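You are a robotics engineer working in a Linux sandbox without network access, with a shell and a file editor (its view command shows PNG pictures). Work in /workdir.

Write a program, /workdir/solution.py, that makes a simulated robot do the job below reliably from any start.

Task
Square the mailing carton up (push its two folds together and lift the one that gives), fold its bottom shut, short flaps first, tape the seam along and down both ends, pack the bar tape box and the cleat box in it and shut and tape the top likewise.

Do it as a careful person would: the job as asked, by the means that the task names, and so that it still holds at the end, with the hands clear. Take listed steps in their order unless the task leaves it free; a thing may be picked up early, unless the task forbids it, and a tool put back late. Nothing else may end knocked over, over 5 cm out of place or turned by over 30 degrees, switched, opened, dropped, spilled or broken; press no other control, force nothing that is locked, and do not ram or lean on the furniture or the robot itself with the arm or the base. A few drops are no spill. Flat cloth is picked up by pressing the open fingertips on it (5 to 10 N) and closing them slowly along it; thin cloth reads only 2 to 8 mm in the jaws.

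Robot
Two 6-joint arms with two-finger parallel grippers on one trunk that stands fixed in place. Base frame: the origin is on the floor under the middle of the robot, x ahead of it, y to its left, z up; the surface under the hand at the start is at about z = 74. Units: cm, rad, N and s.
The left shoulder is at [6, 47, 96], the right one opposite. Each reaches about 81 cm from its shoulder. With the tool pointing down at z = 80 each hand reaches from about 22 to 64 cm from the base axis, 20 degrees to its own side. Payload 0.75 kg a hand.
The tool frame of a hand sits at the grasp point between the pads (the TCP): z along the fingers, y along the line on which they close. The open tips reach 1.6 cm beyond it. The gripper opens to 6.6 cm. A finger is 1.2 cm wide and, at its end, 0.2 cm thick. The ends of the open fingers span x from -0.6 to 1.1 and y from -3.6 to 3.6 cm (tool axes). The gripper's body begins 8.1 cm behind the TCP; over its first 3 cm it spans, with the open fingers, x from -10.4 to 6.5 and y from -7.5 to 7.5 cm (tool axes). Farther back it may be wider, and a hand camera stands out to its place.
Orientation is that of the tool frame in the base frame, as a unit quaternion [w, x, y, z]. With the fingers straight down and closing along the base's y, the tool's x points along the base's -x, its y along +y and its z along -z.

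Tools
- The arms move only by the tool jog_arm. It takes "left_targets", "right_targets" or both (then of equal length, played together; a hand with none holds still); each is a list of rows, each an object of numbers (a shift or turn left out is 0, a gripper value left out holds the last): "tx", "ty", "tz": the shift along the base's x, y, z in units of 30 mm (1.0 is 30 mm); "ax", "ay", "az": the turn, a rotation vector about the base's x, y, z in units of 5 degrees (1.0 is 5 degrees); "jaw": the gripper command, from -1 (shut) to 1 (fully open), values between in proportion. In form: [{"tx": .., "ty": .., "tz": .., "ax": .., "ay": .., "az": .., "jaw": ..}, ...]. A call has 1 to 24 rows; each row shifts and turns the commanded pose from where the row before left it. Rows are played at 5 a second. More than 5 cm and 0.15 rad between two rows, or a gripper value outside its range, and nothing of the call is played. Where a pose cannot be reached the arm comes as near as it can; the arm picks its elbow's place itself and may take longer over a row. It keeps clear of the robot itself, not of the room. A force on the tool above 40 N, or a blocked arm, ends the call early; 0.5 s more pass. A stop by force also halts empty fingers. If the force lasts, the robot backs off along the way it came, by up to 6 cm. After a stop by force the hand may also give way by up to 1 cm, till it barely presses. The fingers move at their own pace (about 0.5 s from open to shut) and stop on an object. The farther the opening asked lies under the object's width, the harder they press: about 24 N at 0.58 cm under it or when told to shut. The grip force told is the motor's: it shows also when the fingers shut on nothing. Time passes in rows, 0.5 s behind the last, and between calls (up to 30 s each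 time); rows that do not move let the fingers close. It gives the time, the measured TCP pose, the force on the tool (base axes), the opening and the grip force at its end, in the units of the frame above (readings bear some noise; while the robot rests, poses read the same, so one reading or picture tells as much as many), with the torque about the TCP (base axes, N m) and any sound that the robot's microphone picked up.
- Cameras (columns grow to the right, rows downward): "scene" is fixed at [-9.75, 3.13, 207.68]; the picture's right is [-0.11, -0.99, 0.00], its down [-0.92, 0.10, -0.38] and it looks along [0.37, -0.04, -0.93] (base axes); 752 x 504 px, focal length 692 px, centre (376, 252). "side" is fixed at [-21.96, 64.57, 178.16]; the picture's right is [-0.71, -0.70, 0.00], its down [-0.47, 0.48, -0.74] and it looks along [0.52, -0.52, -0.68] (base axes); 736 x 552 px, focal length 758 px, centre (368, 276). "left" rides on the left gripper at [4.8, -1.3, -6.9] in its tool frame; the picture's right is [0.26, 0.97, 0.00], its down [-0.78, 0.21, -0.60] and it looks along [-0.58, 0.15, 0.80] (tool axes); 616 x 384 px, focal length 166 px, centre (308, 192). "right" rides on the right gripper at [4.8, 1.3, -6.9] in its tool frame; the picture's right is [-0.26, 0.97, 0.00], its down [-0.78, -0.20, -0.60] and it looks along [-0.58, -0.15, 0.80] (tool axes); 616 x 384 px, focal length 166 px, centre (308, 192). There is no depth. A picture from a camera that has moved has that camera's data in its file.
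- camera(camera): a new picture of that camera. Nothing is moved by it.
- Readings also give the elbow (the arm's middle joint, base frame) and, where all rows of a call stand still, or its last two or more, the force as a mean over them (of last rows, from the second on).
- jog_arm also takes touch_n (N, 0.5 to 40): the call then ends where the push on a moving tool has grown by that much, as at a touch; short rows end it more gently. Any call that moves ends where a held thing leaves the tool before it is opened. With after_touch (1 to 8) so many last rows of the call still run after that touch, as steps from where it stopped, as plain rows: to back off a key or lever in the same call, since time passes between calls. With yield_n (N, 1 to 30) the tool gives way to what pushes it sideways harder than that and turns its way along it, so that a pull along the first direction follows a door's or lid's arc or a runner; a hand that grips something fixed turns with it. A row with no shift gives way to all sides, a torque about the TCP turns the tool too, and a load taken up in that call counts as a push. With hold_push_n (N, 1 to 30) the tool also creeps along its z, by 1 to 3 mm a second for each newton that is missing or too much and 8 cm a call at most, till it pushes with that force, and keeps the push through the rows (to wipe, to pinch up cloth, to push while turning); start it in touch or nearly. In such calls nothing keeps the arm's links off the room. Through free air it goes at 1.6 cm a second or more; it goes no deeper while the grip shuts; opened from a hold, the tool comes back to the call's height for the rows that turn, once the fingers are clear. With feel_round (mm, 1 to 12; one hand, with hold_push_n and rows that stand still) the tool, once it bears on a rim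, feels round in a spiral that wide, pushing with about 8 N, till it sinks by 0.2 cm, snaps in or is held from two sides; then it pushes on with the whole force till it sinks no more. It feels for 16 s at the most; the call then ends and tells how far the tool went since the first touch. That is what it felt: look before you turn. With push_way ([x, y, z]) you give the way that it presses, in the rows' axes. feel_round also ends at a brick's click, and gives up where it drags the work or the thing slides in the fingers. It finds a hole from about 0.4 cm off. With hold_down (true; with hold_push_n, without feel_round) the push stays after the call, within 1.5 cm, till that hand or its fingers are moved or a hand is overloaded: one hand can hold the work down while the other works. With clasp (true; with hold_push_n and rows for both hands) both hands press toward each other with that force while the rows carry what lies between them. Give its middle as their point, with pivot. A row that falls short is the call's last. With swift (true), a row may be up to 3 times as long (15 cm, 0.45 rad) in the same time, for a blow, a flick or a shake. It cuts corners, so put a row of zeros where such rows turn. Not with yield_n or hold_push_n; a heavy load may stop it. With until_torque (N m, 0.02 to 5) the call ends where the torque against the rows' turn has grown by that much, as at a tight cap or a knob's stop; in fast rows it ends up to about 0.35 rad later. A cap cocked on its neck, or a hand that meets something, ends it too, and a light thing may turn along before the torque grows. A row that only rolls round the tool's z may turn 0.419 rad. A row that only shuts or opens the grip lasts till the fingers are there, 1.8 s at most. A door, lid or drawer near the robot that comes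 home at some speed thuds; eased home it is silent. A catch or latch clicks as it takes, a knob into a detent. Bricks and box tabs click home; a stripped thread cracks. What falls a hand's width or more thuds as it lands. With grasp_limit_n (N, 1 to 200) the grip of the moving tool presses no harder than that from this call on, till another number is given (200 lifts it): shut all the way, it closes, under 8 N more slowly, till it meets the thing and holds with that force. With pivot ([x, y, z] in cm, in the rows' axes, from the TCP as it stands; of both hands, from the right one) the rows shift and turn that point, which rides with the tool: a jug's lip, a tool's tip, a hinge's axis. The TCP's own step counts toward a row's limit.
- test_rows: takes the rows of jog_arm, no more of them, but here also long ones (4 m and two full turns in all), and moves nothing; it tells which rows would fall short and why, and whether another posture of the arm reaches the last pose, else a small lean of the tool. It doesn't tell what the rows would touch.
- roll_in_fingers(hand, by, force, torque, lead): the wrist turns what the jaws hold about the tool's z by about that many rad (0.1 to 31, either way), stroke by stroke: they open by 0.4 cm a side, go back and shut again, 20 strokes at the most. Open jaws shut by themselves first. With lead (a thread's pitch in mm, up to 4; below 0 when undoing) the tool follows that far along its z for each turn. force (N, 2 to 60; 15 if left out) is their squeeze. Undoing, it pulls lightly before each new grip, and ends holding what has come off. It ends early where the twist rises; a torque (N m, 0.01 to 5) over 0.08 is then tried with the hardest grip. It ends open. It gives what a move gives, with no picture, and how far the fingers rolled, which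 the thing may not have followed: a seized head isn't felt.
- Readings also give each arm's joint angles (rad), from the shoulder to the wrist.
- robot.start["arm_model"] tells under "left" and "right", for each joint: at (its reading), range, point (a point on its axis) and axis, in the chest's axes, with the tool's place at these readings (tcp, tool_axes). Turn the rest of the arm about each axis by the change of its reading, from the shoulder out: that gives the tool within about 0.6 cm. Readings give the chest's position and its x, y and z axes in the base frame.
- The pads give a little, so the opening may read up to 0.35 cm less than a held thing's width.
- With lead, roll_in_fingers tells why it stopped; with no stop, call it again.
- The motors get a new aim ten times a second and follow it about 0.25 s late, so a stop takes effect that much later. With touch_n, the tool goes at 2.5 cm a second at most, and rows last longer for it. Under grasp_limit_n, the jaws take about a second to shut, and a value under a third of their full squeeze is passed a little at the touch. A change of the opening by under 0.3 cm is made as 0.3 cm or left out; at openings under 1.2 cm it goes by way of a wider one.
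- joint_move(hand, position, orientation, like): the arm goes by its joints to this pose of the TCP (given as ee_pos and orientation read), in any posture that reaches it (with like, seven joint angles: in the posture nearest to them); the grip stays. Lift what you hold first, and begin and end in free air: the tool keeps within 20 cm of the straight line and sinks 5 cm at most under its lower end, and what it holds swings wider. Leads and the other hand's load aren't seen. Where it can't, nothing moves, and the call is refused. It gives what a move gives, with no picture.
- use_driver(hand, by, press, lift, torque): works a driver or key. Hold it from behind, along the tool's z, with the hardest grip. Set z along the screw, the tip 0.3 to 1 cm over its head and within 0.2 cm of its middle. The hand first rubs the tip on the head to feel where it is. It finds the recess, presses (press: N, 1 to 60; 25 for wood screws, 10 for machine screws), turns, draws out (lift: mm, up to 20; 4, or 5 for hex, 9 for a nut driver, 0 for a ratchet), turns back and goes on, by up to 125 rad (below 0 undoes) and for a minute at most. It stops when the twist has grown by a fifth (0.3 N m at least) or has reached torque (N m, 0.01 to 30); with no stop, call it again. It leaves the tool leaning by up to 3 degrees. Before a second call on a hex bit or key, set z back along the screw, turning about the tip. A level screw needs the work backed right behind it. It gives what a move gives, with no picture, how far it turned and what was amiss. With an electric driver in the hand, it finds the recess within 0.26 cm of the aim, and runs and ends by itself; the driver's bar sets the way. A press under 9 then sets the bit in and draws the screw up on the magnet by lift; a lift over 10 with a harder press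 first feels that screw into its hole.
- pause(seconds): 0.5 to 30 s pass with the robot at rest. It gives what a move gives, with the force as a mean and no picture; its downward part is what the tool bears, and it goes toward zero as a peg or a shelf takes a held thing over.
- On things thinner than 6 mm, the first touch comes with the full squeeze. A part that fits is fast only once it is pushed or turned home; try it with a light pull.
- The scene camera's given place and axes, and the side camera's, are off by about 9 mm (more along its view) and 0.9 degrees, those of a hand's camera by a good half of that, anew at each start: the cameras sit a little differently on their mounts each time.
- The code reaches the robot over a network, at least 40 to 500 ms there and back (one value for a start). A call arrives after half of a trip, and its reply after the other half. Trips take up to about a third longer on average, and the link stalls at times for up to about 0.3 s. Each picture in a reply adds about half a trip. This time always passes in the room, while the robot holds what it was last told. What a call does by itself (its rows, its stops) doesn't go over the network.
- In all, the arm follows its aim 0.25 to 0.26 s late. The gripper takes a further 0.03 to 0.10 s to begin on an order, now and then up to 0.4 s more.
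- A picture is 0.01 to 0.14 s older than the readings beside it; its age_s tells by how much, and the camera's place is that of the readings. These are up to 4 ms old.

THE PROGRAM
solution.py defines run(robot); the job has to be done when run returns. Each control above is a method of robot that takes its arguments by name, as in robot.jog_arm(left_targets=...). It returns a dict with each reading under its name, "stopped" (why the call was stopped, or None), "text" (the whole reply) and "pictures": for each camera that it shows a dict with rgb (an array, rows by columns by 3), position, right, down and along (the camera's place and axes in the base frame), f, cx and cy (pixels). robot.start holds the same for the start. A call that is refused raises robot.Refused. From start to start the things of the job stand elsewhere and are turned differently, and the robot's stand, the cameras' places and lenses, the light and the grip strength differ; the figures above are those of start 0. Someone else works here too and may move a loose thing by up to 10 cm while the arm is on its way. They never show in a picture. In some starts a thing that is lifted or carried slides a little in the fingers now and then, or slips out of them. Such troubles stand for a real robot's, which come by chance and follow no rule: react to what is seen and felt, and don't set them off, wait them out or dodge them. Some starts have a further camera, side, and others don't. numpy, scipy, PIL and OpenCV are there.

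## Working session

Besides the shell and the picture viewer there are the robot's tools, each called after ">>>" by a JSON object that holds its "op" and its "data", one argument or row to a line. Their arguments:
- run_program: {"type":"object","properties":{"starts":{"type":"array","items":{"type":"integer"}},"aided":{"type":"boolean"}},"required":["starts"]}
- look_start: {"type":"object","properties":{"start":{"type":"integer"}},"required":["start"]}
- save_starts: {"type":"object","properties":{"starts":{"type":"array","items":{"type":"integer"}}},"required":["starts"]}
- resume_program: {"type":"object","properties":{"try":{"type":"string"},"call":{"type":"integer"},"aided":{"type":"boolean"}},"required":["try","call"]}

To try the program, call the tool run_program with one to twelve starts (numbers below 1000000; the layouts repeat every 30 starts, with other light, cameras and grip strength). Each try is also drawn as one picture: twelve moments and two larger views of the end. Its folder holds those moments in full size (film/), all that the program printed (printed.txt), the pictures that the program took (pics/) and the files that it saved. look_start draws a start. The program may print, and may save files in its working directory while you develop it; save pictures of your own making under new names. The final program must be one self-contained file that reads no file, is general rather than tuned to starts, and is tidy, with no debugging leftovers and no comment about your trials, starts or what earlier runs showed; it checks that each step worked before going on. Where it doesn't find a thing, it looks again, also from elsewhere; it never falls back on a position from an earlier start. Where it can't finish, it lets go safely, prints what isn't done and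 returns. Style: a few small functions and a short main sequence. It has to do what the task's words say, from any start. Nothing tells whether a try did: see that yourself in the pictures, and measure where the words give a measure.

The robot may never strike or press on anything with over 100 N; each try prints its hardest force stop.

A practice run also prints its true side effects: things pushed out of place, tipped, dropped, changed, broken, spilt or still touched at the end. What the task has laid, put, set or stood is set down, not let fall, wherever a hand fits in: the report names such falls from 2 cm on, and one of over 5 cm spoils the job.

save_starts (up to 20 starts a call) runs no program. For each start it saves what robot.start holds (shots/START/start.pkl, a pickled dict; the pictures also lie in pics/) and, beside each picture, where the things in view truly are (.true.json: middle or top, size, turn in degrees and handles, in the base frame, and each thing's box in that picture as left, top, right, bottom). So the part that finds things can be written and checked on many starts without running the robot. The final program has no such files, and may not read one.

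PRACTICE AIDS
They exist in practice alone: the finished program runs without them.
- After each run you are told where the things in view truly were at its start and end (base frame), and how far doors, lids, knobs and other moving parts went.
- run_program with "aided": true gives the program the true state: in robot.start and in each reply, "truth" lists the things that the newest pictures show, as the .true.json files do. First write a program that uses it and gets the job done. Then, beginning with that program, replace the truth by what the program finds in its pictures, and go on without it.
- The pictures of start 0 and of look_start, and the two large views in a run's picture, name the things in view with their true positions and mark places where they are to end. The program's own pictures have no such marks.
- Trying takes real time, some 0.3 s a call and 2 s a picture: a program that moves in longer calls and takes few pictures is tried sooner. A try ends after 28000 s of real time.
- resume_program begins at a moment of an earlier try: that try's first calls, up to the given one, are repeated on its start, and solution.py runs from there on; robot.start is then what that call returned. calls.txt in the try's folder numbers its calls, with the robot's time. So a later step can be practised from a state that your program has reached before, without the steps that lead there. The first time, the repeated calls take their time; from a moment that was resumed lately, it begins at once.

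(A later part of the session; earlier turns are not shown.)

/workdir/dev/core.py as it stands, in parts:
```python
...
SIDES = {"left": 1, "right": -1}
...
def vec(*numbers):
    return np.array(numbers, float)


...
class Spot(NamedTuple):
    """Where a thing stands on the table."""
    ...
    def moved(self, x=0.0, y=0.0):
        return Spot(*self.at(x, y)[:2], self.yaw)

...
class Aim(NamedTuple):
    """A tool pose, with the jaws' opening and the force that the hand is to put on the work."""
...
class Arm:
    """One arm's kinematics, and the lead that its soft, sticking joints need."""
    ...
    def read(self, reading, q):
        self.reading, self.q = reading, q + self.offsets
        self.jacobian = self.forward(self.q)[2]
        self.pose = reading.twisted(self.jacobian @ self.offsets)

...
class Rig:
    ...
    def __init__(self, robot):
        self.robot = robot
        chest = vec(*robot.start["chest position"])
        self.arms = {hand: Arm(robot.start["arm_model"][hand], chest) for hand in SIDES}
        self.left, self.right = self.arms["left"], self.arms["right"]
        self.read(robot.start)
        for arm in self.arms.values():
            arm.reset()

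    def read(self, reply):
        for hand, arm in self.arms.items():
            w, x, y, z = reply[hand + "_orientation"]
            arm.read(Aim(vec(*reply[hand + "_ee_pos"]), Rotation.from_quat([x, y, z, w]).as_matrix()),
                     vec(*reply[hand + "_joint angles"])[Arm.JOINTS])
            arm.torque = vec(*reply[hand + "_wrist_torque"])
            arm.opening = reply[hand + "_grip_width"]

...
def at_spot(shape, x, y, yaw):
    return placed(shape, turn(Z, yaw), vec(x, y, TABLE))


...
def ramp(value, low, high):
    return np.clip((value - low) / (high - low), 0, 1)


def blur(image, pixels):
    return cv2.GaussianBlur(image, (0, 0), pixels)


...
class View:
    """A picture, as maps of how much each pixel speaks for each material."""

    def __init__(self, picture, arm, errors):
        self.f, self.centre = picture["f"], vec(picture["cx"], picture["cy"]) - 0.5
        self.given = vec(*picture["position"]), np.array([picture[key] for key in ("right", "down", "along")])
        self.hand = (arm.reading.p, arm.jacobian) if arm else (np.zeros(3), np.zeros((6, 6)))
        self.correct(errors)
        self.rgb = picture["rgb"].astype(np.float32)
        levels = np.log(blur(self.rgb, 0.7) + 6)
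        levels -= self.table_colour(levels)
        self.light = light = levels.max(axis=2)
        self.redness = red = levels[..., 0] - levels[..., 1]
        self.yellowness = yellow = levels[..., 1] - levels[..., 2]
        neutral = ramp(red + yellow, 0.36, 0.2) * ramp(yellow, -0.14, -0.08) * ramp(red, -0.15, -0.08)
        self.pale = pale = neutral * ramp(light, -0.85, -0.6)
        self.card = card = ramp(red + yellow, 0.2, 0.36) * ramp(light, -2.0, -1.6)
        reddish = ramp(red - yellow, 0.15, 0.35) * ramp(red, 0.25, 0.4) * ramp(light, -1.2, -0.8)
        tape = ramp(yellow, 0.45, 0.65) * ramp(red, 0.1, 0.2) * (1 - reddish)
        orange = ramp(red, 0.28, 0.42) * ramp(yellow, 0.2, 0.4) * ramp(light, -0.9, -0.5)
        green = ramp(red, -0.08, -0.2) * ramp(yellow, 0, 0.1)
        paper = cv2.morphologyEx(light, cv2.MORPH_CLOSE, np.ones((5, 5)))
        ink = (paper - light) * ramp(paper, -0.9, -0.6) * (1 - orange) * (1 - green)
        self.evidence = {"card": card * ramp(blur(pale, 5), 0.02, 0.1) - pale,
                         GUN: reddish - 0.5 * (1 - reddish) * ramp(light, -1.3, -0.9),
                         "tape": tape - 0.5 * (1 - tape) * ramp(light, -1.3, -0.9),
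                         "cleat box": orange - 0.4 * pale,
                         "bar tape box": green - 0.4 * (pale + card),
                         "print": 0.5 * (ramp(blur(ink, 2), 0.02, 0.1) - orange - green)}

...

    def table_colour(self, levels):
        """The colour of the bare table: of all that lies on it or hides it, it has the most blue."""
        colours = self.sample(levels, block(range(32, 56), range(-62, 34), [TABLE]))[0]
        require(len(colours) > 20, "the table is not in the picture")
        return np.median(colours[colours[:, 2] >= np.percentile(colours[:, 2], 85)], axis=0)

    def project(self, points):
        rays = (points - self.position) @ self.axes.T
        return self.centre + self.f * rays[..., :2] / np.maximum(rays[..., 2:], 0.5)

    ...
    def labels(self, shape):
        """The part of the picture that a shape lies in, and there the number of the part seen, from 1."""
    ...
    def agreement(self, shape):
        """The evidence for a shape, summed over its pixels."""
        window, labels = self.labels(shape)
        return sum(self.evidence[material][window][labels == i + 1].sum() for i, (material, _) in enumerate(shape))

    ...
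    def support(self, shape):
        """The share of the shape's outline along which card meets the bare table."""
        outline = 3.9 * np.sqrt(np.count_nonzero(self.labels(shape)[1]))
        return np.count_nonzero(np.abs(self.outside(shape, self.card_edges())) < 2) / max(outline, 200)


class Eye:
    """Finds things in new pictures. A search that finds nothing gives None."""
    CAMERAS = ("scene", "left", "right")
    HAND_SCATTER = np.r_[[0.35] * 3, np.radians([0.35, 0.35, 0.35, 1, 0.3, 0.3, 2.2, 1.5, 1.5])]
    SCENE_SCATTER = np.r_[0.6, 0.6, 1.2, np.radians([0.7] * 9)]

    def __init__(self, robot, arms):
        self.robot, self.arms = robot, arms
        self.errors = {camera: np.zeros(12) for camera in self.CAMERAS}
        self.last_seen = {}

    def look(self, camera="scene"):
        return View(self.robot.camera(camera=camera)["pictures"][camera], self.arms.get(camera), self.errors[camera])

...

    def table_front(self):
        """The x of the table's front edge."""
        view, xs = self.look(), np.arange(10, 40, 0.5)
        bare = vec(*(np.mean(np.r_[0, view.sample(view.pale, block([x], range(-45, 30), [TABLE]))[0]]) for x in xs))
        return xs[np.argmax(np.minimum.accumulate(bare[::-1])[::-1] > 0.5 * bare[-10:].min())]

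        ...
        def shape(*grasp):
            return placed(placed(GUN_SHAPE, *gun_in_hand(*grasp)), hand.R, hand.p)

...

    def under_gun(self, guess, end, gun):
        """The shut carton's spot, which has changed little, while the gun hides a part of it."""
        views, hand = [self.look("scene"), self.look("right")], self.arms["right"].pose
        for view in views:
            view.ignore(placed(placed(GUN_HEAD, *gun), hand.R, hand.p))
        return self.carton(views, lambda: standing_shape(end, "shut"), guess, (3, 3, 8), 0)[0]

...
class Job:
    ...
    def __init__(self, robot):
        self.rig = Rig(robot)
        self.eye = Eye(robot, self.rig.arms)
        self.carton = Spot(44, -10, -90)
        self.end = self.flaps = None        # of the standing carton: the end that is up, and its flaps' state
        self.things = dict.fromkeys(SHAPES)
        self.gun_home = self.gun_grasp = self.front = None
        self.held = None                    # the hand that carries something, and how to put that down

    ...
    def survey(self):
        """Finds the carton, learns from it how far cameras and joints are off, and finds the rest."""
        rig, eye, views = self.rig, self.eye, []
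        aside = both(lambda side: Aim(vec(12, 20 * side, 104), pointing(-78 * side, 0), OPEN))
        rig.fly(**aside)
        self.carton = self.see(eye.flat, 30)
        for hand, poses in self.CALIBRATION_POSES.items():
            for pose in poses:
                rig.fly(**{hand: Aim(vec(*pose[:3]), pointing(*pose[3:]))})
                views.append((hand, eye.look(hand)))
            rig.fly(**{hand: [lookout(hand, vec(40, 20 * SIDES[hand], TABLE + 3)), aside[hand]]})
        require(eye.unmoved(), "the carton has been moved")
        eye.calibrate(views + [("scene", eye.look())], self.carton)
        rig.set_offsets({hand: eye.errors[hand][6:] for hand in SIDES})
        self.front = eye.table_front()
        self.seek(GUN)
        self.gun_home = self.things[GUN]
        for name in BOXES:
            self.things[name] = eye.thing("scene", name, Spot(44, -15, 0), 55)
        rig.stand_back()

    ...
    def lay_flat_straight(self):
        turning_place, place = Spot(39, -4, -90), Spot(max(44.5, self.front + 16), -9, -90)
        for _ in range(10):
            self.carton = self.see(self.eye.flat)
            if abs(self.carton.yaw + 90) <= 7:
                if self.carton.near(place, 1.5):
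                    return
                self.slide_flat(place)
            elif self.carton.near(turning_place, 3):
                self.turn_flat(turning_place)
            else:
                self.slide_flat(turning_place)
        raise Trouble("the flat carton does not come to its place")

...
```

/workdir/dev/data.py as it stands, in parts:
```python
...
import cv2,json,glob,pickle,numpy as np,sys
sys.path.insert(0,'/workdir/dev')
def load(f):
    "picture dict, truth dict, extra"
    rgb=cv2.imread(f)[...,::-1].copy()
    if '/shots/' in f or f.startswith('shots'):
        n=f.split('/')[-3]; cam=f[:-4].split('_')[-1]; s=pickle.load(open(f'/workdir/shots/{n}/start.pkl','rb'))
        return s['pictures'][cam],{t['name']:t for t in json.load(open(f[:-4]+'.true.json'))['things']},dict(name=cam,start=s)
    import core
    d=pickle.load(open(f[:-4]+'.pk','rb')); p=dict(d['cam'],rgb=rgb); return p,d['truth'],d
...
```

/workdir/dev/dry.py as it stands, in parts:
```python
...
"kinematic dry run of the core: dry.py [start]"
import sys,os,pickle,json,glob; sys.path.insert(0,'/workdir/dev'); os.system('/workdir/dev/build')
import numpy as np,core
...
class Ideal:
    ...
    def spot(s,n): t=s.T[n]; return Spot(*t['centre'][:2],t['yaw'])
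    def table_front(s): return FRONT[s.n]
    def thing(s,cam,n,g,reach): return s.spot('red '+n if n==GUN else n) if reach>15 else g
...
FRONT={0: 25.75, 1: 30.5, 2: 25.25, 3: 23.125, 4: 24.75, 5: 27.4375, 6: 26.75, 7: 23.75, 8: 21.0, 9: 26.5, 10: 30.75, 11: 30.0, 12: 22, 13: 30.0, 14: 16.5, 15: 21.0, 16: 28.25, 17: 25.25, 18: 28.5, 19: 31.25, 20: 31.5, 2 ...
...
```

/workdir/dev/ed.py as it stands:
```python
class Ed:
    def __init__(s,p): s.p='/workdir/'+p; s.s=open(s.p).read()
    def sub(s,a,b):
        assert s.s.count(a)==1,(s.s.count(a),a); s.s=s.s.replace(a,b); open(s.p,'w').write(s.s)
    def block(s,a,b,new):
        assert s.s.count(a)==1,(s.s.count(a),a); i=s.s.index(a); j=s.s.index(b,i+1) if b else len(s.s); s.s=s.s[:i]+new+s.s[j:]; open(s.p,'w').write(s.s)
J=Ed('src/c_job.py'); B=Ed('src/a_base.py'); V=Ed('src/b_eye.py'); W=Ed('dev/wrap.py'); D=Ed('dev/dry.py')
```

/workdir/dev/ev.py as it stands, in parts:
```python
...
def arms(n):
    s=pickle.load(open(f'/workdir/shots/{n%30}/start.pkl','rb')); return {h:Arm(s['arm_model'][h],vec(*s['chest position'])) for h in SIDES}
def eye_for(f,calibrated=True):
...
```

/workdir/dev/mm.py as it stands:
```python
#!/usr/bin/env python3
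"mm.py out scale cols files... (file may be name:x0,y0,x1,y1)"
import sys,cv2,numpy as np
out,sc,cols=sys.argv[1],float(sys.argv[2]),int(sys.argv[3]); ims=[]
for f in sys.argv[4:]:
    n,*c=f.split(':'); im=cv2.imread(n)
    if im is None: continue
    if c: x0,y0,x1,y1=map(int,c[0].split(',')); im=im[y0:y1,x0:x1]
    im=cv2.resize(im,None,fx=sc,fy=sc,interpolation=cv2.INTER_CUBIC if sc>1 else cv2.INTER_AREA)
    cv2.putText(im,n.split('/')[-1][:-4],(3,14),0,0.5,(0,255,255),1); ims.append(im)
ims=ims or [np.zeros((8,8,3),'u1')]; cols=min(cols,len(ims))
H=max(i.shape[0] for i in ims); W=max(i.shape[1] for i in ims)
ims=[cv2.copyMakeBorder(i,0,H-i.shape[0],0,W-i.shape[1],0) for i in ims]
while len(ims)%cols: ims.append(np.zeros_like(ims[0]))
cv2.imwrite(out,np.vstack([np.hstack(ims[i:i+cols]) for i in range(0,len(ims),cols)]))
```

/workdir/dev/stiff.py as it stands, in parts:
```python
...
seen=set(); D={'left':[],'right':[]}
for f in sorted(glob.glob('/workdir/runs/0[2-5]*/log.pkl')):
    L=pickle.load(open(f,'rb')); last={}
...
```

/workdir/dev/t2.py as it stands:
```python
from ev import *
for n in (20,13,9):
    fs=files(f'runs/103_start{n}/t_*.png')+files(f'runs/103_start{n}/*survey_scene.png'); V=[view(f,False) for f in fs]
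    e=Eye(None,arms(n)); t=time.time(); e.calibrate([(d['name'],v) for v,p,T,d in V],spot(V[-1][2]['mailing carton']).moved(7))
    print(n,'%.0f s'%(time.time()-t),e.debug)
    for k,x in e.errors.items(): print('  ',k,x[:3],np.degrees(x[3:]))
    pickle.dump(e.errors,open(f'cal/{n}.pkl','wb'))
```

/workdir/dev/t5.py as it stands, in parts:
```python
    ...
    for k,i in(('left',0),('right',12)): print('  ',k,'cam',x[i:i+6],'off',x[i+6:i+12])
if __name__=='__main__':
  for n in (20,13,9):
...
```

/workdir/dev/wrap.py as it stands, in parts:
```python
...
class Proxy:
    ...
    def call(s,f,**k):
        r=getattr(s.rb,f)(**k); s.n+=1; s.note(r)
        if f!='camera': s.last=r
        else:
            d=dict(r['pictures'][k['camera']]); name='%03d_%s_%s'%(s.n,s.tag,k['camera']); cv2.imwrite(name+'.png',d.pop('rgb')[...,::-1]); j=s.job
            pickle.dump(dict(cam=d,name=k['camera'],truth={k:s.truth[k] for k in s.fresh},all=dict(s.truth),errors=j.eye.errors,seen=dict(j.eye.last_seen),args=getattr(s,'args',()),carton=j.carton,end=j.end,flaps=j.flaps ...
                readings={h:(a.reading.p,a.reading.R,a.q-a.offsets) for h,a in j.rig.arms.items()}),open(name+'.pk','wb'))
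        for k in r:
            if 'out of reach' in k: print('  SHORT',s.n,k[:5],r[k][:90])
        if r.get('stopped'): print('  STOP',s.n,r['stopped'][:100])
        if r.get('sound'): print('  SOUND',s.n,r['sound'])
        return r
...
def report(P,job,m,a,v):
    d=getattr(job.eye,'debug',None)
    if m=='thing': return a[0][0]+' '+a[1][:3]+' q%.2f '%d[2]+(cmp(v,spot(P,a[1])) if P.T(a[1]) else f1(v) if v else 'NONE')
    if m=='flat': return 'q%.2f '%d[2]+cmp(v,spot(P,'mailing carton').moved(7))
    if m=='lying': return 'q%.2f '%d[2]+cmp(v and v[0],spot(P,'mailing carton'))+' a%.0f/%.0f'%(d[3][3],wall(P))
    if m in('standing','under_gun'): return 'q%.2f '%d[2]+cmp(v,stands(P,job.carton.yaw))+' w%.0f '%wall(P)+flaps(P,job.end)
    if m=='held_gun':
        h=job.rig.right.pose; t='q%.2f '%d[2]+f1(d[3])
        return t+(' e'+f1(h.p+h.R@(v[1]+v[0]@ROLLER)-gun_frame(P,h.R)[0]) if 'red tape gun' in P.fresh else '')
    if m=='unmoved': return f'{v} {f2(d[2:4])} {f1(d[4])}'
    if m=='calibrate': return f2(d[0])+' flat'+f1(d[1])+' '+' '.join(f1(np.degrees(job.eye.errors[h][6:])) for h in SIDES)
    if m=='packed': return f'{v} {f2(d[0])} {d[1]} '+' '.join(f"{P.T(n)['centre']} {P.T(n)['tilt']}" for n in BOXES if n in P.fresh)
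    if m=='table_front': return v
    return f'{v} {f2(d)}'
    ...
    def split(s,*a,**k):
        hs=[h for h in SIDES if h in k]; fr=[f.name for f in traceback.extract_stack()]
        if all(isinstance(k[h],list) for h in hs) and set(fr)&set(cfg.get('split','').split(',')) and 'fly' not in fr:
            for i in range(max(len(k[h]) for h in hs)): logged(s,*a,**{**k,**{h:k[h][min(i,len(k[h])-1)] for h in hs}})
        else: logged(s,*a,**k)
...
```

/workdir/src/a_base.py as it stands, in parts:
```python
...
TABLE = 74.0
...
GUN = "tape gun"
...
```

```bash
cd /workdir && R=runs/104_start20 && ls $R/*.png | head -60 | xargs -n1 basename | tr '\n' ' ' && python3 dev/mm.py m.png 0.9 2 $R/031_thing_right.png $R/079_flat_scene.png $R/081_flat_right.png $R/073_flat_scene.png
```

```text
002_flat_scene.png 004_x_left.png 006_x_left.png 008_x_left.png 010_x_left.png 012_x_left.png 015_x_right.png 017_x_right.png 019_x_right.png 021_x_right.png 024_x_right.png 026_unmoved_scene.png 027_x_scene.png 028_table_front_scene.png 029_thing_scene.png 031_thing_right.png 032_thing_scene.png 033_thing_scene.png 036_thing_left.png 038_thing_left.png 053_thing_left.png 055_thing_left.png 057_thing_left.png 070_thing_left.png 072_lying_scene.png 073_flat_scene.png 075_unmoved_scene.png 079_flat_scene.png 081_flat_right.png 083_trouble_scene.png 091_lying_scene.png 093_lying_right.png 096_unmoved_scene.png 097_trouble_scene.png 105_lying_scene.png 107_unmoved_scene.png 126_lying_scene.png 127_lying_scene.png 130_unmoved_scene.png 133_trouble_scene.png 142_lying_scene.png 145_unmoved_scene.png 148_trouble_scene.png 157_lying_scene.png 160_unmoved_scene.png 163_trouble_scene.png film.png 
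```

View /workdir/m.png

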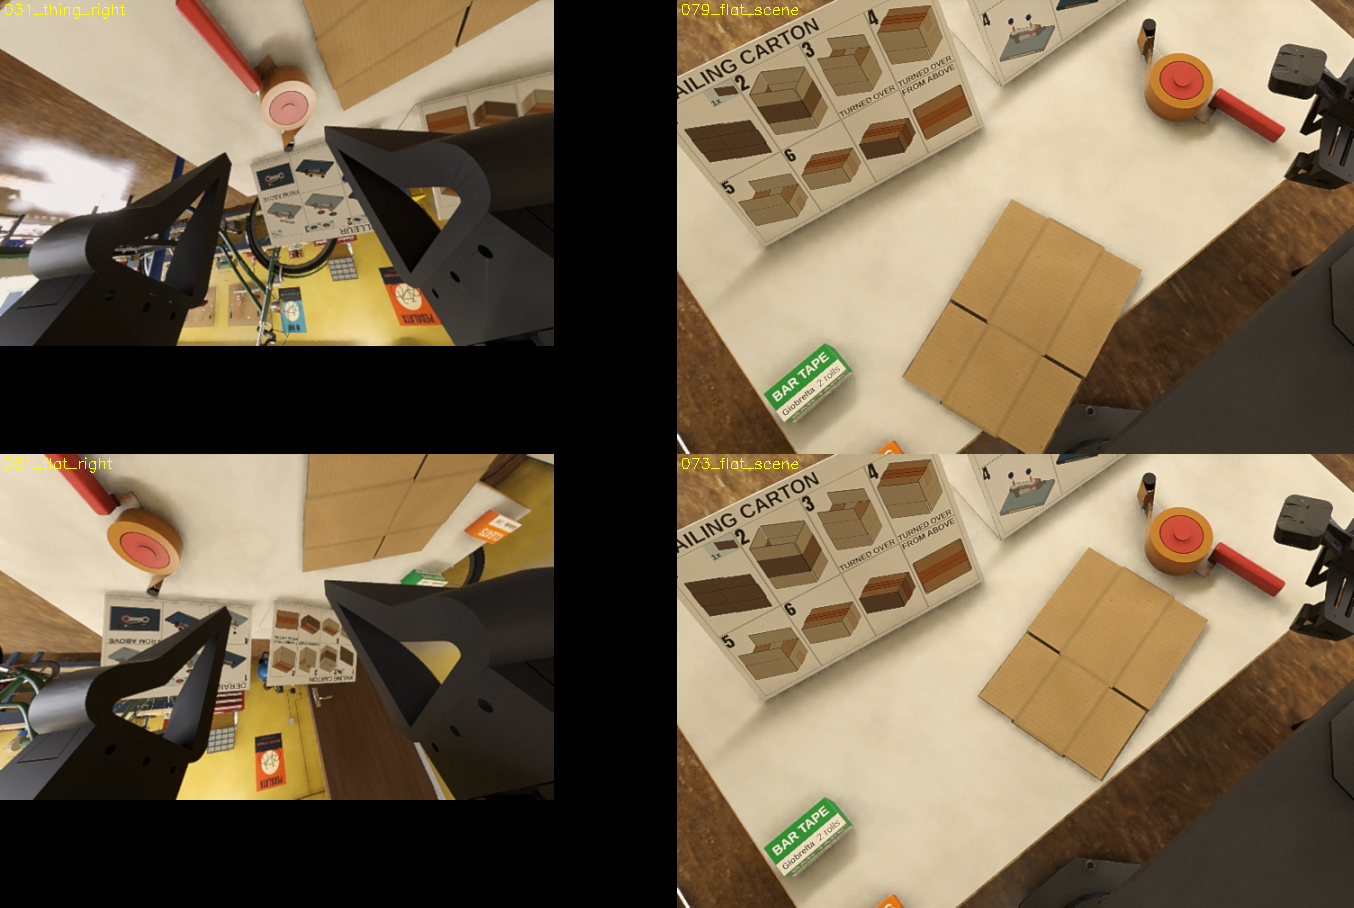

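```bash
cd /workdir && cat dev/data.py && cat > dev/rp.py <<'E'
"replay of saved Eye calls: rp.py [-v] glob... (prints the result and the error; -v draws m.png)"
import sys,os,glob,pickle,cv2,time; sys.path.insert(0,'/workdir/dev'); os.system('/workdir/dev/build')
import numpy as np,core,wrap as wr
from core import *
class Fake:
    Refused=Exception
    def __init__(s,fs): s.fs=list(fs)
    def camera(s,camera):
        f=s.fs.pop(0) if len(s.fs)>1 else s.fs[0]; d=pickle.load(open(f[:-4]+'.pk','rb')); return {'pictures':{camera:dict(d['cam'],rgb=cv2.imread(f)[...,::-1].copy())}}
class O: pass
def setup(f):
    n=int(f.split('start')[-1].split('/')[0]); d=pickle.load(open(f[:-4]+'.pk','rb')); s=pickle.load(open(f'/workdir/shots/{n%30}/start.pkl','rb'))
    arms={h:Arm(s['arm_model'][h],vec(*s['chest position'])) for h in SIDES}; k=int(os.path.basename(f)[:3]); m='_'.join(os.path.basename(f).split('_')[1:-1])
    e=Eye(Fake([f]+(glob.glob(os.path.dirname(f)+'/%03d_%s*.png'%(k+1,m)) if m=='under_gun' else [])),arms); e.errors=d['errors']; e.last_seen=dict(d['seen']); e.__dict__.update(d.get('eye',{}))
    if 'eye' not in d and k>28: e.front=30.0
    for h,a in arms.items(): a.offsets=e.errors[h][6:]; a.read(Aim(*d['readings'][h][:2]),d['readings'][h][2])
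    P=wr.Proxy.__new__(wr.Proxy); P.truth=d['all']; P.fresh=set(d['truth']); job=O(); job.eye=e; job.carton,job.end,job.flaps=d['carton'],d['end'],d['flaps']; job.rig=O(); job.rig.right=arms['right']
    return e,P,job,m,d
def overlay(v,shape,size=330,text='',pad=40,im=None):
    rgb=v.rgb.astype(np.uint8) if im is None else im
    P=np.clip(np.vstack([v.project(c) for _,c in shape]),0,rgb.shape[1::-1]); lo,hi=P.min(0)-pad,P.max(0)+pad; c=(lo+hi)/2; k=size/max(hi-lo); M=np.array([[k,0,size/2-k*c[0]],[0,k,size/2-k*c[1]]])
    im=cv2.warpAffine(rgb,M,(size,size),flags=cv2.INTER_CUBIC)
    for _,q in shape: cv2.polylines(im,[cv2.convexHull(np.rint(8*(np.clip(v.project(q),-999,1999)@M[:,:2].T+M[:,2])).astype(np.int32))],True,(0,0,255),1,cv2.LINE_AA,3)
    cv2.putText(im,text,(2,12),0,.42,(255,0,255),1); return im
def grid(ims,cols=4,out='/workdir/m.png'):
    ims=ims+[ims[0]*0]*(-len(ims)%cols); cv2.imwrite(out,np.vstack([np.hstack(ims[i:i+cols]) for i in range(0,len(ims),cols)])[...,::-1])
def replay(f):
    e,P,job,m,d=setup(f); v=None
    try: v=getattr(e,m)(*d['args'])
    except Trouble as t: print(t)
    return e,m,v,wr.report(P,job,m,d['args'],v)
def files(pats): return sorted(f for p in pats for f in glob.glob('/workdir/runs/'+p+'*.png'))
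if __name__=='__main__':
    ims=[]
    for f in files([a for a in sys.argv[1:] if a[0]!='-']):
        m='_'.join(os.path.basename(f).split('_')[1:-1])
        if not hasattr(Eye,m) or (m=='under_gun' and 'right' in f): continue
        t=time.time(); e,m,v,text=replay(f); tag=f.split('/')[-2][:3]+'/'+os.path.basename(f)[:-4]; print(tag,text,'%.1fs'%(time.time()-t))
        if '-v' in sys.argv and isinstance(getattr(e,'debug',None),tuple) and isinstance(e.debug[0],View): ims.append(overlay(*e.debug[:2],text=tag))
    if ims: grid(ims)
E
python3 dev/rp.py -v '104*/031' '104*/079' '104*/081' '104*/091' '104*/093' '104*/105' '104*/126' '104*/127'
```

```text
"dataset access"
import cv2,json,glob,pickle,numpy as np,sys
sys.path.insert(0,'/workdir/dev')
def load(f):
    "picture dict, truth dict, extra"
    rgb=cv2.imread(f)[...,::-1].copy()
    if '/shots/' in f or f.startswith('shots'):
        n=f.split('/')[-3]; cam=f[:-4].split('_')[-1]; s=pickle.load(open(f'/workdir/shots/{n}/start.pkl','rb'))
        return s['pictures'][cam],{t['name']:t for t in json.load(open(f[:-4]+'.true.json'))['things']},dict(name=cam,start=s)
    import core
    d=pickle.load(open(f[:-4]+'.pk','rb')); p=dict(d['cam'],rgb=rgb); return p,d['truth'],d
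def files(pat): return sorted(glob.glob('/workdir/'+pat))
def grid(ims,cols,name='/workdir/m.png'):
    h=max(i.shape[0] for i in ims); w=max(i.shape[1] for i in ims); ims=[cv2.copyMakeBorder(i,0,h-i.shape[0],0,w-i.shape[1],0) for i in ims]
    ims+=[ims[0]*0]*(-len(ims)%cols); cv2.imwrite(name,np.vstack([np.hstack(ims[i:i+cols]) for i in range(0,len(ims),cols)])[...,::-1])
104/031_thing_right r tap q0.81 (31.8,-59.6,191.0) e(-18.8,-7.7,177.0) 2.1s
104/079_flat_scene q0.16 NONE true(38.9,-3.6,-69.0) 2.0s
104/081_flat_right q0.13 NONE true(38.9,-3.6,-69.0) 1.3s
104/091_lying_scene q0.07 NONE true(36.4,2.9,-69.0) a95/2 2.2s
104/093_lying_right q0.47 (32.8,-11.7,-72.8) e(-3.6,-14.6,-3.8) a74/2 1.7s
104/105_lying_scene q0.61 (35.3,2.2,-71.3) e(-1.1,-0.7,-2.3) a38/2 2.4s
104/126_lying_scene q0.46 (36.1,-8.3,-62.5) e(-1.9,-1.4,-1.5) a94/2 2.4s
104/127_lying_scene q0.65 (37.0,-7.5,-63.6) e(-1.0,-0.6,-2.6) a47/2 2.3s
```

View /workdir/m.png

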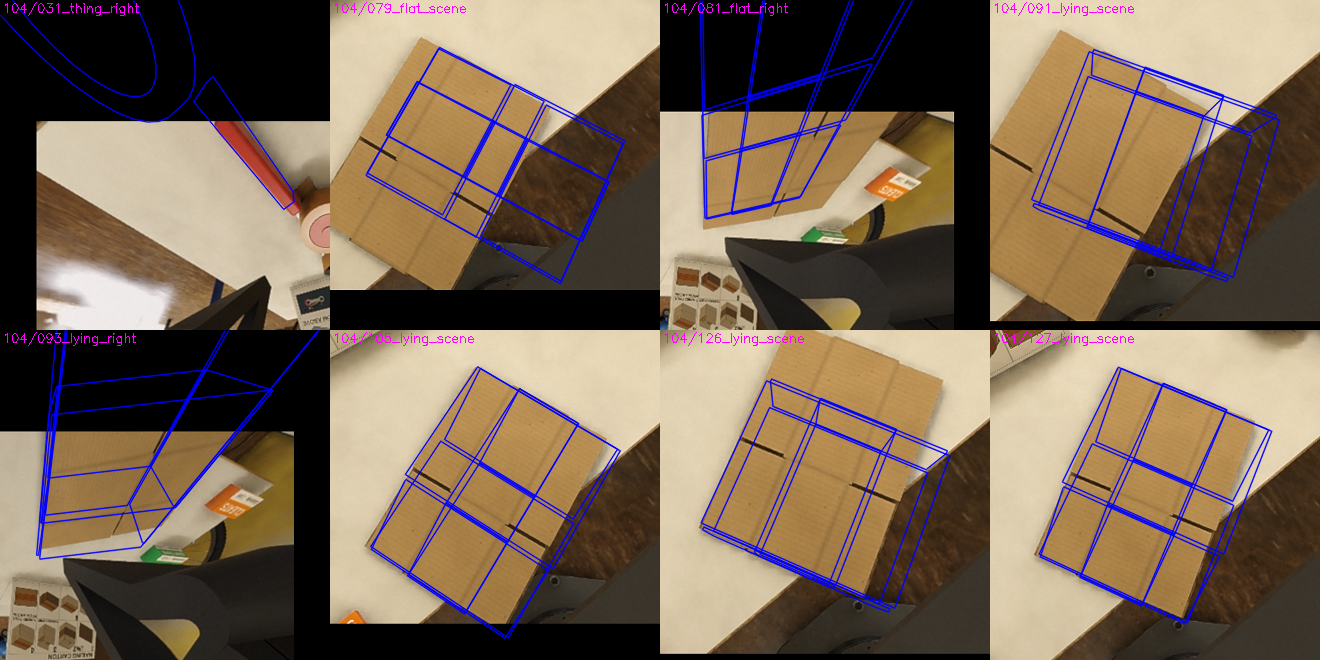

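```bash
cd /workdir && cat > dev/t7.py <<'E'
from rp import *
f=files(['104*/031'])[0]; e,P,job,m,d=setup(f); v=e.look('right'); t=wr.spot(P,GUN)
for s in (t,Spot(31.8,-59.6,191)):
    sh=at_spot(SHAPES[GUN],*s); w,l=v.labels(sh); print(s,v.agreement(sh),[(m,int((l==i+1).sum()),int(v.evidence[m][w][l==i+1].sum())) for i,(m,_) in enumerate(sh)])
g=lambda a:np.dstack([np.clip(128+127*a,0,255).astype(np.uint8)]*3)
sh=at_spot(SHAPES[GUN],*t); ims=[overlay(v,sh),overlay(v,sh,im=g(v.evidence[GUN])),overlay(v,sh,im=g(v.evidence['tape']))]
f=files(['104*/079'])[0]; e,P,job,m,d=setup(f); v=e.look(); sh=at_spot(FLAT_SHAPE,*wr.spot(P,'mailing carton').moved(7)); ims+=[overlay(v,sh,im=g(v.evidence['card']),pad=120)]
grid(ims)
E
python3 dev/t7.py
```

```text
Spot(x=50.6, y=-51.9, yaw=14.0) 1819.2498 [('tape gun', 1276, -314), ('tape gun', 3200, 2504), ('tape', 2258, -370)]
Spot(x=31.8, y=-59.6, yaw=191) 2367.1108 [('tape gun', 0, 0), ('tape gun', 2919, 2367), ('tape', 0, 0)]
```

View /workdir/m.png

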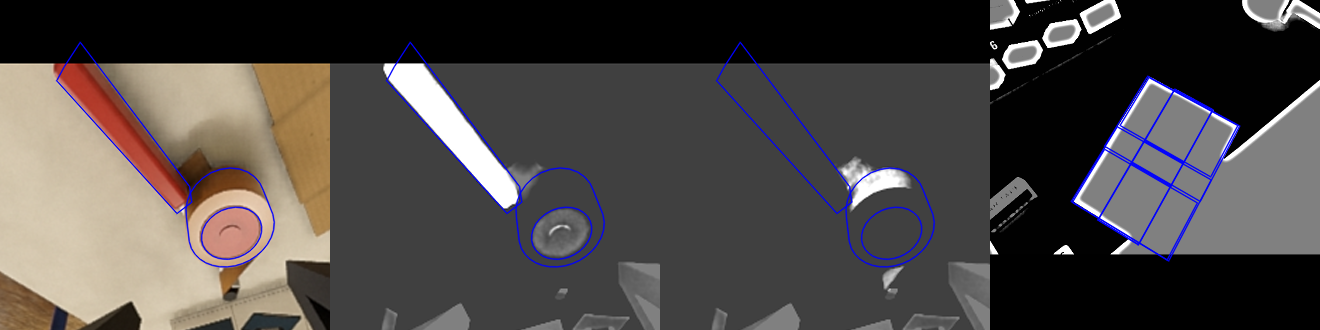

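```bash
cd /workdir && cat dev/t4.py | head -70; ls runs/10[0-3]*/ | grep -o '_[a-z_]*\.png' | sort | uniq -c
```

```text
from t2 import *
def lying(angle,dims=(12.1,11.5,10.0,0.0)):
    L,S,H,g=dims
    x,z=WIDTH*cos(angle),WIDTH*sin(angle)
    c=vec((-10,BOARD),(10,BOARD),(10+x,z+BOARD),(x-10,z+BOARD)); out=[]
    for i in range(4):
        a,b=c[i],c[i-3]; u=(b-a)/np.linalg.norm(b-a); n=vec(u[1],-u[0])*BOARD; h=(L,S)[i%2]; e=u*(10-H)
        out.append(('card',np.array([(p[0],s*h,p[1]) for p in (a+e,b-e,a+n+e,b+n-e) for s in(-1,1)])))
    return out
def edges(p,v):
    rgb=blur(p['rgb'].astype(np.float32),0.7); white=np.exp(v.table_colour(np.log(rgb+6)))-6
    w=rgb[...,0]/white[0]-rgb[...,2]/white[2]
    k=np.ones((5,5)); hi,lo=cv2.dilate(w,k),cv2.erode(w,k); d=w-(hi+lo)/2
    ok=(cv2.dilate(v.pale,k)>.9)&(cv2.dilate(v.card,k)>.9)&(hi-lo>.12)
    out=[]
    for ax in (0,1):
        n=np.roll(d,-1,1-ax); m=ok&(d*n<0); m[-1]=m[:,-1]=0; r,c=np.nonzero(m); P=np.c_[c,r].astype(float); P[:,ax]+=d[m]/(d[m]-n[m]); out.append(P)
    return np.vstack(out)
def sd(v,shape,P):
    ds=[]
    for _,c in shape:
        q=v.project(c); h=q[cv2.convexHull(q.astype(np.float32),returnPoints=False)[:,0]]; e=np.roll(h,-1,0)-h; n=e[:,::-1]*(1,-1)/np.linalg.norm(e,axis=1)[:,None]
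        ds.append((P@n.T-(h*n).sum(1)).max(1))
    return np.min(ds,0)
class Obs:
    def __init__(s,f,n):
        s.p,s.T,d=load(f); s.name=d['name']; s.v=View(s.p); s.E=edges(s.p,s.v); s.pos,s.axes=s.v.position,s.v.axes
        if s.name in SIDES: s.J=arm(n,s.name).forward(d['q'])[2]; s.tcp=d['pose'][0]; s.R=d['pose'][1]
    def set(s,x):
        i={'left':0,'right':12,'scene':24}[s.name]
        pos,A=s.pos+x[i:i+3]@s.axes,exp(np.radians(x[i+3:i+6])).T@s.axes
        if i<24:
            d=s.J@np.radians(x[i+6:i+12]); R=exp(d[3:]); pos,A=s.tcp+d[:3]+R@(pos-s.tcp),A@R.T
        s.v.position,s.v.axes=pos,A
PRIOR=np.r_[[.35]*6,1,.4,.4,2,1.5,2,[.35]*6,1,.4,.4,2,1.5,2,[.8]*6,3,3,5]
def solve(O,flat,dims=None,verbose=0):
    x=np.zeros(33+(4 if dims is not None else 0)); pr=np.r_[PRIOR,[.5]*(len(x)-33)]
    def shape(x): return at_spot(lying(2,vec(12.1,11.5,10,0)+(x[33:] if len(x)>33 else 0)),*(vec(*flat)+x[30:33]))
    for sc in (12,6,3,1.5,.7):
        sh=shape(x); P=[]
        for o in O: o.set(x); e=o.E[np.abs(sd(o.v,sh,o.E))<3*sc+1]; P.append(e[::max(1,len(e)//150)])
        def res(x):
            sh=shape(x); r=[]
            for o,p in zip(O,P): o.set(x); r.append(sd(o.v,sh,p)-(x[36] if len(x)>33 else 0))
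            r=np.concatenate(r)/sc; return np.r_[np.sign(r)*np.sqrt(np.log1p(r*r))*.4,x/pr]
        s=least_squares(res,x,max_nfev=6,x_scale=pr); x=s.x
    sh=shape(x); rs=[]
    for o in O: o.set(x); r=sd(o.v,sh,o.E); rs.append(r[np.abs(r)<2])
    return x,sh,rs,np.sqrt(np.diag(np.linalg.inv(s.jac.T@s.jac)))
if __name__=='__main__':
  for n in (20,13,9):
    O=[Obs(f,n) for f in files(f'runs/103_start{n}/t_*.png')+files(f'runs/103_start{n}/*survey_scene.png')]
    true=spot(O[-1].T['mailing carton']); t=time.time(); x,sh,rs,sig=solve(O,true,dims=1)
    print(n,'t %.0f'%(time.time()-t),'flat',x[30:33],'dims',x[33:]); 
    for k,i in(('left',0),('right',12)): print('  ',k,'cam',x[i:i+6],'off',x[i+6:i+12],'sig',sig[i+6:i+12])
    print('   scene',x[24:30],'\n   n',[len(r) for r in rs],'\n   rms',np.array([r.std() for r in rs]))
    if n==20:
        ims=[]
        for o in O[:12]:
            im=cv2.resize(o.p['rgb'][:220,100:516],None,fx=1,fy=1).copy()
            for p in o.E: cv2.circle(im,(int(p[0]-99.5),int(p[1]+.5)),0,(255,0,0) if abs(sd(o.v,sh,p[None])[0])>1 else (0,0,255))
            ims.append(im)
        grid(ims,3)
      2 _bottom_far.png
      2 _bottom_near.png
      6 _box.png
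      2 _gun.png
      9 _held_gun_right.png
      9 _held_gun_scene.png
      5 _shut.png
      3 _survey_scene.png
      3 _survey_side.png
```

```bash
cd /workdir && cat dev/t6.py | cut -c1-250; ls runs/0[6-9]*/ runs/10[0-2]*/ | grep -o '_[a-z_]*\.png' | sort | uniq -c | sort -rn | head -20
```

```text
from t5 import *
import json
rng=np.random.default_rng(0)
A={h:arm(0,h) for h in SIDES}; S0=pickle.load(open('/workdir/shots/0/start.pkl','rb'))
CAM={'left':(vec(4.8,-1.3,-6.9),np.array([[.26,.97,0],[-.78,.21,-.6],[-.58,.15,.8]])),'right':(vec(4.8,1.3,-6.9),np.array([[-.26,.97,0],[-.78,-.2,-.6],[-.58,-.15,.8]]))}
flats=[]
for n in range(30):
    p,T,d=load(f'/workdir/shots/{n}/pics/000_scene.png'); 
    if 'mailing carton' in T: flats.append((spot(T['mailing carton']),p))
flats=flats[::2]; print(len(flats))
def outline(s):
    P=[];D=[]
    for x in np.linspace(-9,23,5): P+=[s.at(x,12,.5),s.at(x,-12,.5)]; D+=[s.way(1)]*2
    for y in np.linspace(-11,11,4): P+=[s.at(-10,y,.5),s.at(24,y,.5)]; D+=[s.way(0,1)]*2
    return np.array(P),np.array(D)
def info(name,pos,axes,f,c,J,tcp,s,sig):
    P,D=outline(s); i={'left':0,'right':12,'scene':24}[name]; H=np.zeros((len(P),33))
    r=(P-pos)@axes.T; u=c+f*r[:,:2]/r[:,2:]
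    ok=(r[:,2]>5)&(u[:,0]>20)&(u[:,0]<2*c[0]-20)&(u[:,1]>5)&(u[:,1]<(145 if i<24 else 500))
    for k in np.nonzero(ok)[0]:
        G=f/r[k,2]*np.array([[1,0,-r[k,0]/r[k,2]],[0,1,-r[k,1]/r[k,2]]]); t=G@axes@D[k]; g=vec(t[1],-t[0])/np.linalg.norm(t)@G; w=g@axes
        H[k,i:i+3]=-g; H[k,i+3:i+6]=-np.radians(np.cross(r[k],g))
        if i<24: H[k,i+6:i+12]=-np.radians(w@J[:3]+np.cross(P[k]-tcp,w)@J[3:])
        H[k,30:32]=w[:2]; H[k,32]=np.radians(np.cross(P[k]-s.at(),w)[2])
    return H.T@H/sig**2,ok.sum()
def mk(t): return Aim(vec(*t[:3]),pointing(*t[3:]))
C={h:[] for h in SIDES}; q0={h:A[h].inverse(Aim(vec(30,40*s,103),pointing(-25*s,10)),A[h].rest)[0] for h,s in SIDES.items()}
for h,side in SIDES.items():
    while len(C[h])<500:
        ang=[int(rng.integers(-14,5)*10*side),int(rng.integers(0,13)*5),int(rng.integers(-12,13)*10)]; R=pointing(*ang)
        p=np.round(vec(45,-21,74)+rng.normal(0,3,3)*(1,1,0)-R@vec(3,0,rng.uniform(20,36))); a=Aim(p,R)
        if p[2]<91 or p[2]>112 or p[0]>49 or p[0]<20 or (p-12*R[:,2])[0]>49 or (p-20*R[:,2])[0]<14 or A[h].stretch(a)>56: continue
        try: q=A[h].posture(a,q0[h])
        except Trouble: continue
        if q[4]<.35 or q[1]>1.1 or (np.minimum(q-A[h].limits[:,0],A[h].limits[:,1]-q)<.15).any() or abs(q[3])>1.7 or abs(q[5])>2.6: continue
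        I=[info(h,p+R@CAM[h][0],CAM[h][1]@R.T,166,vec(308,192),A[h].forward(q)[2],p,s,.6) for s,_ in flats]
        if min(n for _,n in I)>=7: C[h].append((tuple(int(v) for v in p)+tuple(ang),np.array([i for i,_ in I]),q))
base=[];M=[]
for s,p in flats:
    ax=np.array([p[k] for k in('right','down','along')]); base.append(np.diag(PRIOR**-2.)+info('scene',p['position'],ax,p['f'],vec(p['cx'],p['cy']),None,None,s,.6)[0]); m=[]
    for h,t,L in(('left',(40,5,85,-64,52,0),2),('left',(33,-3,76,0,48,90),2),('left',(40,-14,88,-64,52,0),2),('left',(38,-1,83,-90,90,0),2),('right',(42,-35,76,90,55,90),2),('right',(42,-16,95,80,10,0),2),('right',(45,-22,110,0,20,0),20),('right',(25
        a=mk(t); q=A[h].inverse(a,q0[h])[0]; J=A[h].forward(q)[2]; i=0 if h=='left' else 12; e=np.zeros((3,33)); tip=a.p+L*a.R[:,2]
        e[:,i+6:i+12]=np.radians(J[:3]+np.cross(J[3:].T,tip-a.p).T)
        r=tip-p['position']; Pr=np.eye(3)-np.outer(r,Z)/r[2]; e[:,24:27]=-Pr@ax.T; e[:,27:30]=-np.radians(Pr@np.cross(ax,r).T); m.append(e)
    M.append(np.vstack(m))
base=np.array(base);M=np.array(M)
def cost(I): return np.sqrt(np.einsum('nij,njk,nik->',M,np.linalg.inv(I),M)/M.shape[0]/8)
print('prior',cost(base))
for N in(4,6):
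    ch={h:list(range(N)) for h in SIDES}
    for it in range(3):
        for h in SIDES:
            for k in range(N):
                I=base+sum(C[g][j][1] for g in SIDES for kk,j in enumerate(ch[g]) if (g,kk)!=(h,k))
                ch[h][k]=int(np.argmin([cost(I+c[1])+(j in ch[h] and j!=ch[h][k]) for j,c in enumerate(C[h])]))
    I=base+sum(C[g][j][1] for g in SIDES for j in ch[g]); print(N,cost(I),np.sqrt(np.diagonal(np.linalg.inv(I),0,1,2).mean(0)))
    for h in SIDES:
        for j in sorted(ch[h],key=lambda j:C[h][j][2][5]): print('  ',h,C[h][j][0],C[h][j][2])
     70 _box.png
     43 _flat.png
     42 _lying.png
     35 _shut.png
     33 _standing.png
     29 _held_gun_scene.png
     29 _held_gun_right.png
     28 _gun.png
     18 _tips_side.png
     18 _tips_scene.png
     18 _held_gun.png
     10 _survey_side.png
     10 _survey_scene.png
      7 _held_gun_left.png
      5 _near.png
      5 _far.png
      4 _bottom_near.png
      4 _bottom_far.png
      2 _held_gun_side.png
      1 _top_near.png
```

```bash
cd /workdir && PYTHONPATH=dev python3 - <<'E'
from ed import *
V.sub("""    def __init__(self, picture, arm, errors):""","""    def __init__(self, picture, arm, errors, front):""")
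V.sub("""        self.card = card = ramp(red + yellow, 0.2, 0.36) * ramp(light, -2.0, -1.6)
        reddish = ramp(red - yellow, 0.15, 0.35) * ramp(red, 0.25, 0.4) * ramp(light, -1.2, -0.8)
        tape = ramp(yellow, 0.45, 0.65) * ramp(red, 0.1, 0.2) * (1 - reddish)
""","""        card = ramp(red + yellow, 0.2, 0.36) * ramp(light, -2.0, -1.6)
        self.card = card * self.over_table(front)
        reddish = ramp(red - yellow, 0.15, 0.3) * ramp(red, 0.16, 0.3) * ramp(light, -1.2, -0.8)
        tape = ramp(yellow, 0.45, 0.65) * ramp(red, 0.1, 0.2) * (1 - reddish)
        matt = ramp(red - yellow, 0.1, 0.05) * ramp(light, -1.3, -0.9)      # glare turns tape and hub pink
""")
V.sub("""        self.evidence = {"card": card * ramp(blur(pale, 5), 0.02, 0.1) - pale,
                         GUN: reddish - 0.5 * (1 - reddish) * ramp(light, -1.3, -0.9),
                         "tape": tape - 0.5 * (1 - tape) * ramp(light, -1.3, -0.9),
""","""        self.evidence = {"card": self.card * (0.15 + 0.85 * ramp(blur(pale, 5), 0.02, 0.1)) - pale,
                         GUN: reddish - 0.5 * matt,
                         "tape": tape - 0.5 * (reddish + (1 - tape) * matt),
""")
V.sub("""    def table_colour(self, levels):""","""    def over_table(self, front):
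        \"\"\"Where the picture does not show the floor in front of the table, which is as brown as card.\"\"\"
        rows, columns = np.indices(self.light.shape)
        rays = np.dstack([columns - self.centre[0], rows - self.centre[1], np.full_like(self.light, self.f)]) @ self.axes
        return (self.position[0] - front - 1) * -rays[..., 2] + (self.position[2] - TABLE) * rays[..., 0] > 0

    def table_colour(self, levels):""")
V.sub("""        self.last_seen = {}
""","""        self.front = 15.0       # the x of the table's front edge
        self.last_seen = {}
""")
V.sub("""        return View(self.robot.camera(camera=camera)["pictures"][camera], self.arms.get(camera), self.errors[camera])""",
"""        picture = self.robot.camera(camera=camera)["pictures"][camera]
        return View(picture, self.arms.get(camera), self.errors[camera], self.front)""")
V.sub("""    def table_front(self):
        \"\"\"The x of the table's front edge.\"\"\"
""","""    def find_front(self):
""")
V.sub("        return xs[np.argmax(np.minimum","        self.front = xs[np.argmax(np.minimum")
J.sub("        self.front = eye.table_front()\n","        eye.find_front()\n")
J.sub("self.gun_home = self.gun_grasp = self.front = None","self.gun_home = self.gun_grasp = None")
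J.s=J.s.replace("self.front +","self.eye.front +"); open(J.p,'w').write(J.s)
W.s=W.s.replace("if m=='table_front': return v","if m=='find_front': return job.eye.front").replace("table_front","find_front").replace("errors=j.eye.errors,","errors=j.eye.errors,eye=dict(front=j.eye.front),"); open(W.p,'w').write(W.s)
D.sub("    def table_front(s): return FRONT[s.n]","    def find_front(s): s.front=FRONT[s.n]")
E
python3 dev/rp.py '104*/0[0-9]' '104*/1[0-6]' | cut -c1-150; python3 - <<'E'
import pickle,glob,sys
sys.path.insert(0,'/workdir/dev'); import core
for k in ('lying','standing','shut','flat','held_gun_right','gun','box'):
    fs=sorted(glob.glob(f'/workdir/runs/*/*_{k}.pk')); d=pickle.load(open(fs[-1],'rb')); print(k,len(fs),fs[-1],list(d),d.get('args'))
E
```

```text
104/002_flat_scene q1.08 (48.8,-24.7,-73.4) e(1.7,0.7,0.6) 1.9s
104/026_unmoved_scene True 1.14,1.20 (-0.0,0.1,-0.2) 1.7s
104/029_thing_scene s tap q0.73 (50.3,-52.1,13.3) e(-0.3,-0.2,-0.7) 4.5s
104/031_thing_right r tap q0.52 (50.2,-52.2,13.4) e(-0.4,-0.3,-0.6) 3.3s
104/032_thing_scene s bar q0.49 (56.9,6.7,-89.8) e(-0.1,-0.3,0.2) 3.8s
104/033_thing_scene s cle q0.41 (45.2,9.6,5.5) e(0.0,-0.3,-0.5) 7.4s
104/036_thing_left l cle q0.41 (45.3,9.4,5.6) e(0.1,-0.5,-0.4) 2.0s
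104/038_thing_left l cle q0.43 (45.3,9.4,5.7) e(0.1,-0.5,-0.3) 2.0s
104/053_thing_left l cle q0.44 (35.0,27.1,-90.6) e(0.0,-0.1,-0.6) 2.0s
104/055_thing_left l bar q0.71 (56.8,6.6,-92.4) e(-0.2,-0.4,-2.4) 2.2s
104/057_thing_left l bar q0.74 (56.8,6.6,-93.3) e(-0.2,-0.4,-3.3) 2.4s
104/070_thing_left l bar q0.57 (51.7,26.8,-87.0) e(0.0,-0.5,-0.0) 2.3s
104/072_lying_scene q1.31 (45.0,-18.8,-74.6) e(-0.1,-0.1,-0.6) a2/2 2.6s
104/073_flat_scene q1.32 (46.9,-25.6,-74.5) e(-0.2,-0.2,-0.5) 1.9s
104/075_unmoved_scene True 1.14,1.11 (0.1,-0.1,-0.1) 1.9s
104/079_flat_scene q0.17 NONE true(38.9,-3.6,-69.0) 2.0s
104/081_flat_right q0.13 NONE true(38.9,-3.6,-69.0) 1.4s
104/091_lying_scene q0.07 NONE true(36.4,2.9,-69.0) a95/2 2.2s
104/093_lying_right q0.46 (32.8,-11.7,-72.9) e(-3.6,-14.6,-3.9) a74/2 1.9s
104/096_unmoved_scene False 0.55,0.01 (3.1,8.5,3.4) 2.0s
104/105_lying_scene q0.61 (35.2,2.2,-70.7) e(-1.2,-0.7,-1.7) a38/2 2.5s
104/107_unmoved_scene True 0.60,0.56 (-0.0,-0.0,0.5) 2.0s
104/126_lying_scene q0.92 (37.7,-7.0,-61.7) e(-0.3,-0.1,-0.7) a2/2 2.5s
104/127_lying_scene q0.92 (37.7,-7.1,-61.6) e(-0.3,-0.2,-0.6) a2/2 2.4s
104/130_unmoved_scene True 0.63,0.63 (0.0,-0.0,0.0) 1.9s
104/142_lying_scene q0.91 (37.7,-7.0,-61.6) e(-0.3,-0.1,-0.6) a2/2 2.4s
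104/145_unmoved_scene True 0.60,0.62 (0.0,0.0,0.1) 1.9s
104/157_lying_scene q0.96 (37.7,-7.1,-61.6) e(-0.3,-0.2,-0.6) a2/2 2.4s
104/160_unmoved_scene True 0.71,0.63 (-0.1,-0.1,0.4) 1.9s
lying 46 /workdir/runs/093_start9/106_lying.pk ['cam', 'name', 'truth', 'args', 'poses'] (Spot(x=42.4, y=-5.7, yaw=-93.0),)
standing 33 /workdir/runs/096_start9/321_standing.pk ['cam', 'name', 'truth', 'args', 'poses'] (Spot(x=38.5, y=-16.5, yaw=178), 'top')
shut 35 /workdir/runs/102_start9/253_shut.pk ['cam', 'name', 'truth', 'args', 'poses'] (Spot(x=np.float64(40.3), y=np.float64(-15.6), yaw=171.0), 'bottom')
flat 57 /workdir/runs/093_start9/049_flat.pk ['cam', 'name', 'truth', 'args', 'poses'] (Spot(x=np.float64(39.5100901992336), y=np.float64(-4.473362886642218), yaw=-85.0),)
held_gun_right 29 /workdir/runs/102_start9/221_held_gun_right.pk ['cam', 'name', 'truth', 'args', 'poses'] (Aim(p=array([  9.87, -11.79, 105.37]), R=array([[ 0.16420067, -0.45588109,  0.87476315],
       [-0.96721669,  0.0997525 ,  0.23354082],
       [-0.19372665, -0.88443308, -0.42455637]]), jaws=None, push=array([0., 0., 0.])),)
gun 46 /workdir/runs/102_start9/250_gun.pk ['cam', 'name', 'truth', 'args', 'poses'] (Spot(x=46.1, y=-50.5, yaw=11.0),)
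box 82 /workdir/runs/103_start9/047_box.pk ['cam', 'name', 'truth', 'args', 'poses'] ('cleat box', Spot(x=41.8, y=11.4, yaw=-82.0))
```

```bash
cd /workdir && cat > dev/t7.py <<'E'
from rp import *
g=lambda a:np.dstack([np.clip(128+127*a,0,255).astype(np.uint8)]*3); ims=[]
for k in ('079','105'):
    f=files(['104*/'+k])[0]; e,m,r,text=replay(f); _,P,job,m,d=setup(f); v=e.debug[0]; sh=at_spot(FLAT_SHAPE,*wr.spot(P,'mailing carton').moved(7)); print(text,d['args'],v.agreement(sh),v.agreement(e.debug[1]),v.support(sh))
    ims+=[overlay(v,sh,im=g(v.evidence['card']),pad=70),overlay(v,e.debug[1],pad=70)]
grid(ims)
E
python3 dev/t7.py
```

```text
q0.17 NONE true(38.9,-3.6,-69.0) ('scene', Spot(x=np.float64(46.81246733304985), y=np.float64(-25.622707956538754), yaw=np.float64(-74.33934629407764))) 7974.1055 3187.9116 0.828949230863701
q0.61 (35.2,2.2,-70.7) e(-1.2,-0.7,-1.7) a38/2 ('scene', Spot(x=np.float64(32.81387287980375), y=np.float64(-11.737545230248054), yaw=np.float64(-72.77821477872348))) 7971.6426 7210.106 0.826441063750649
```

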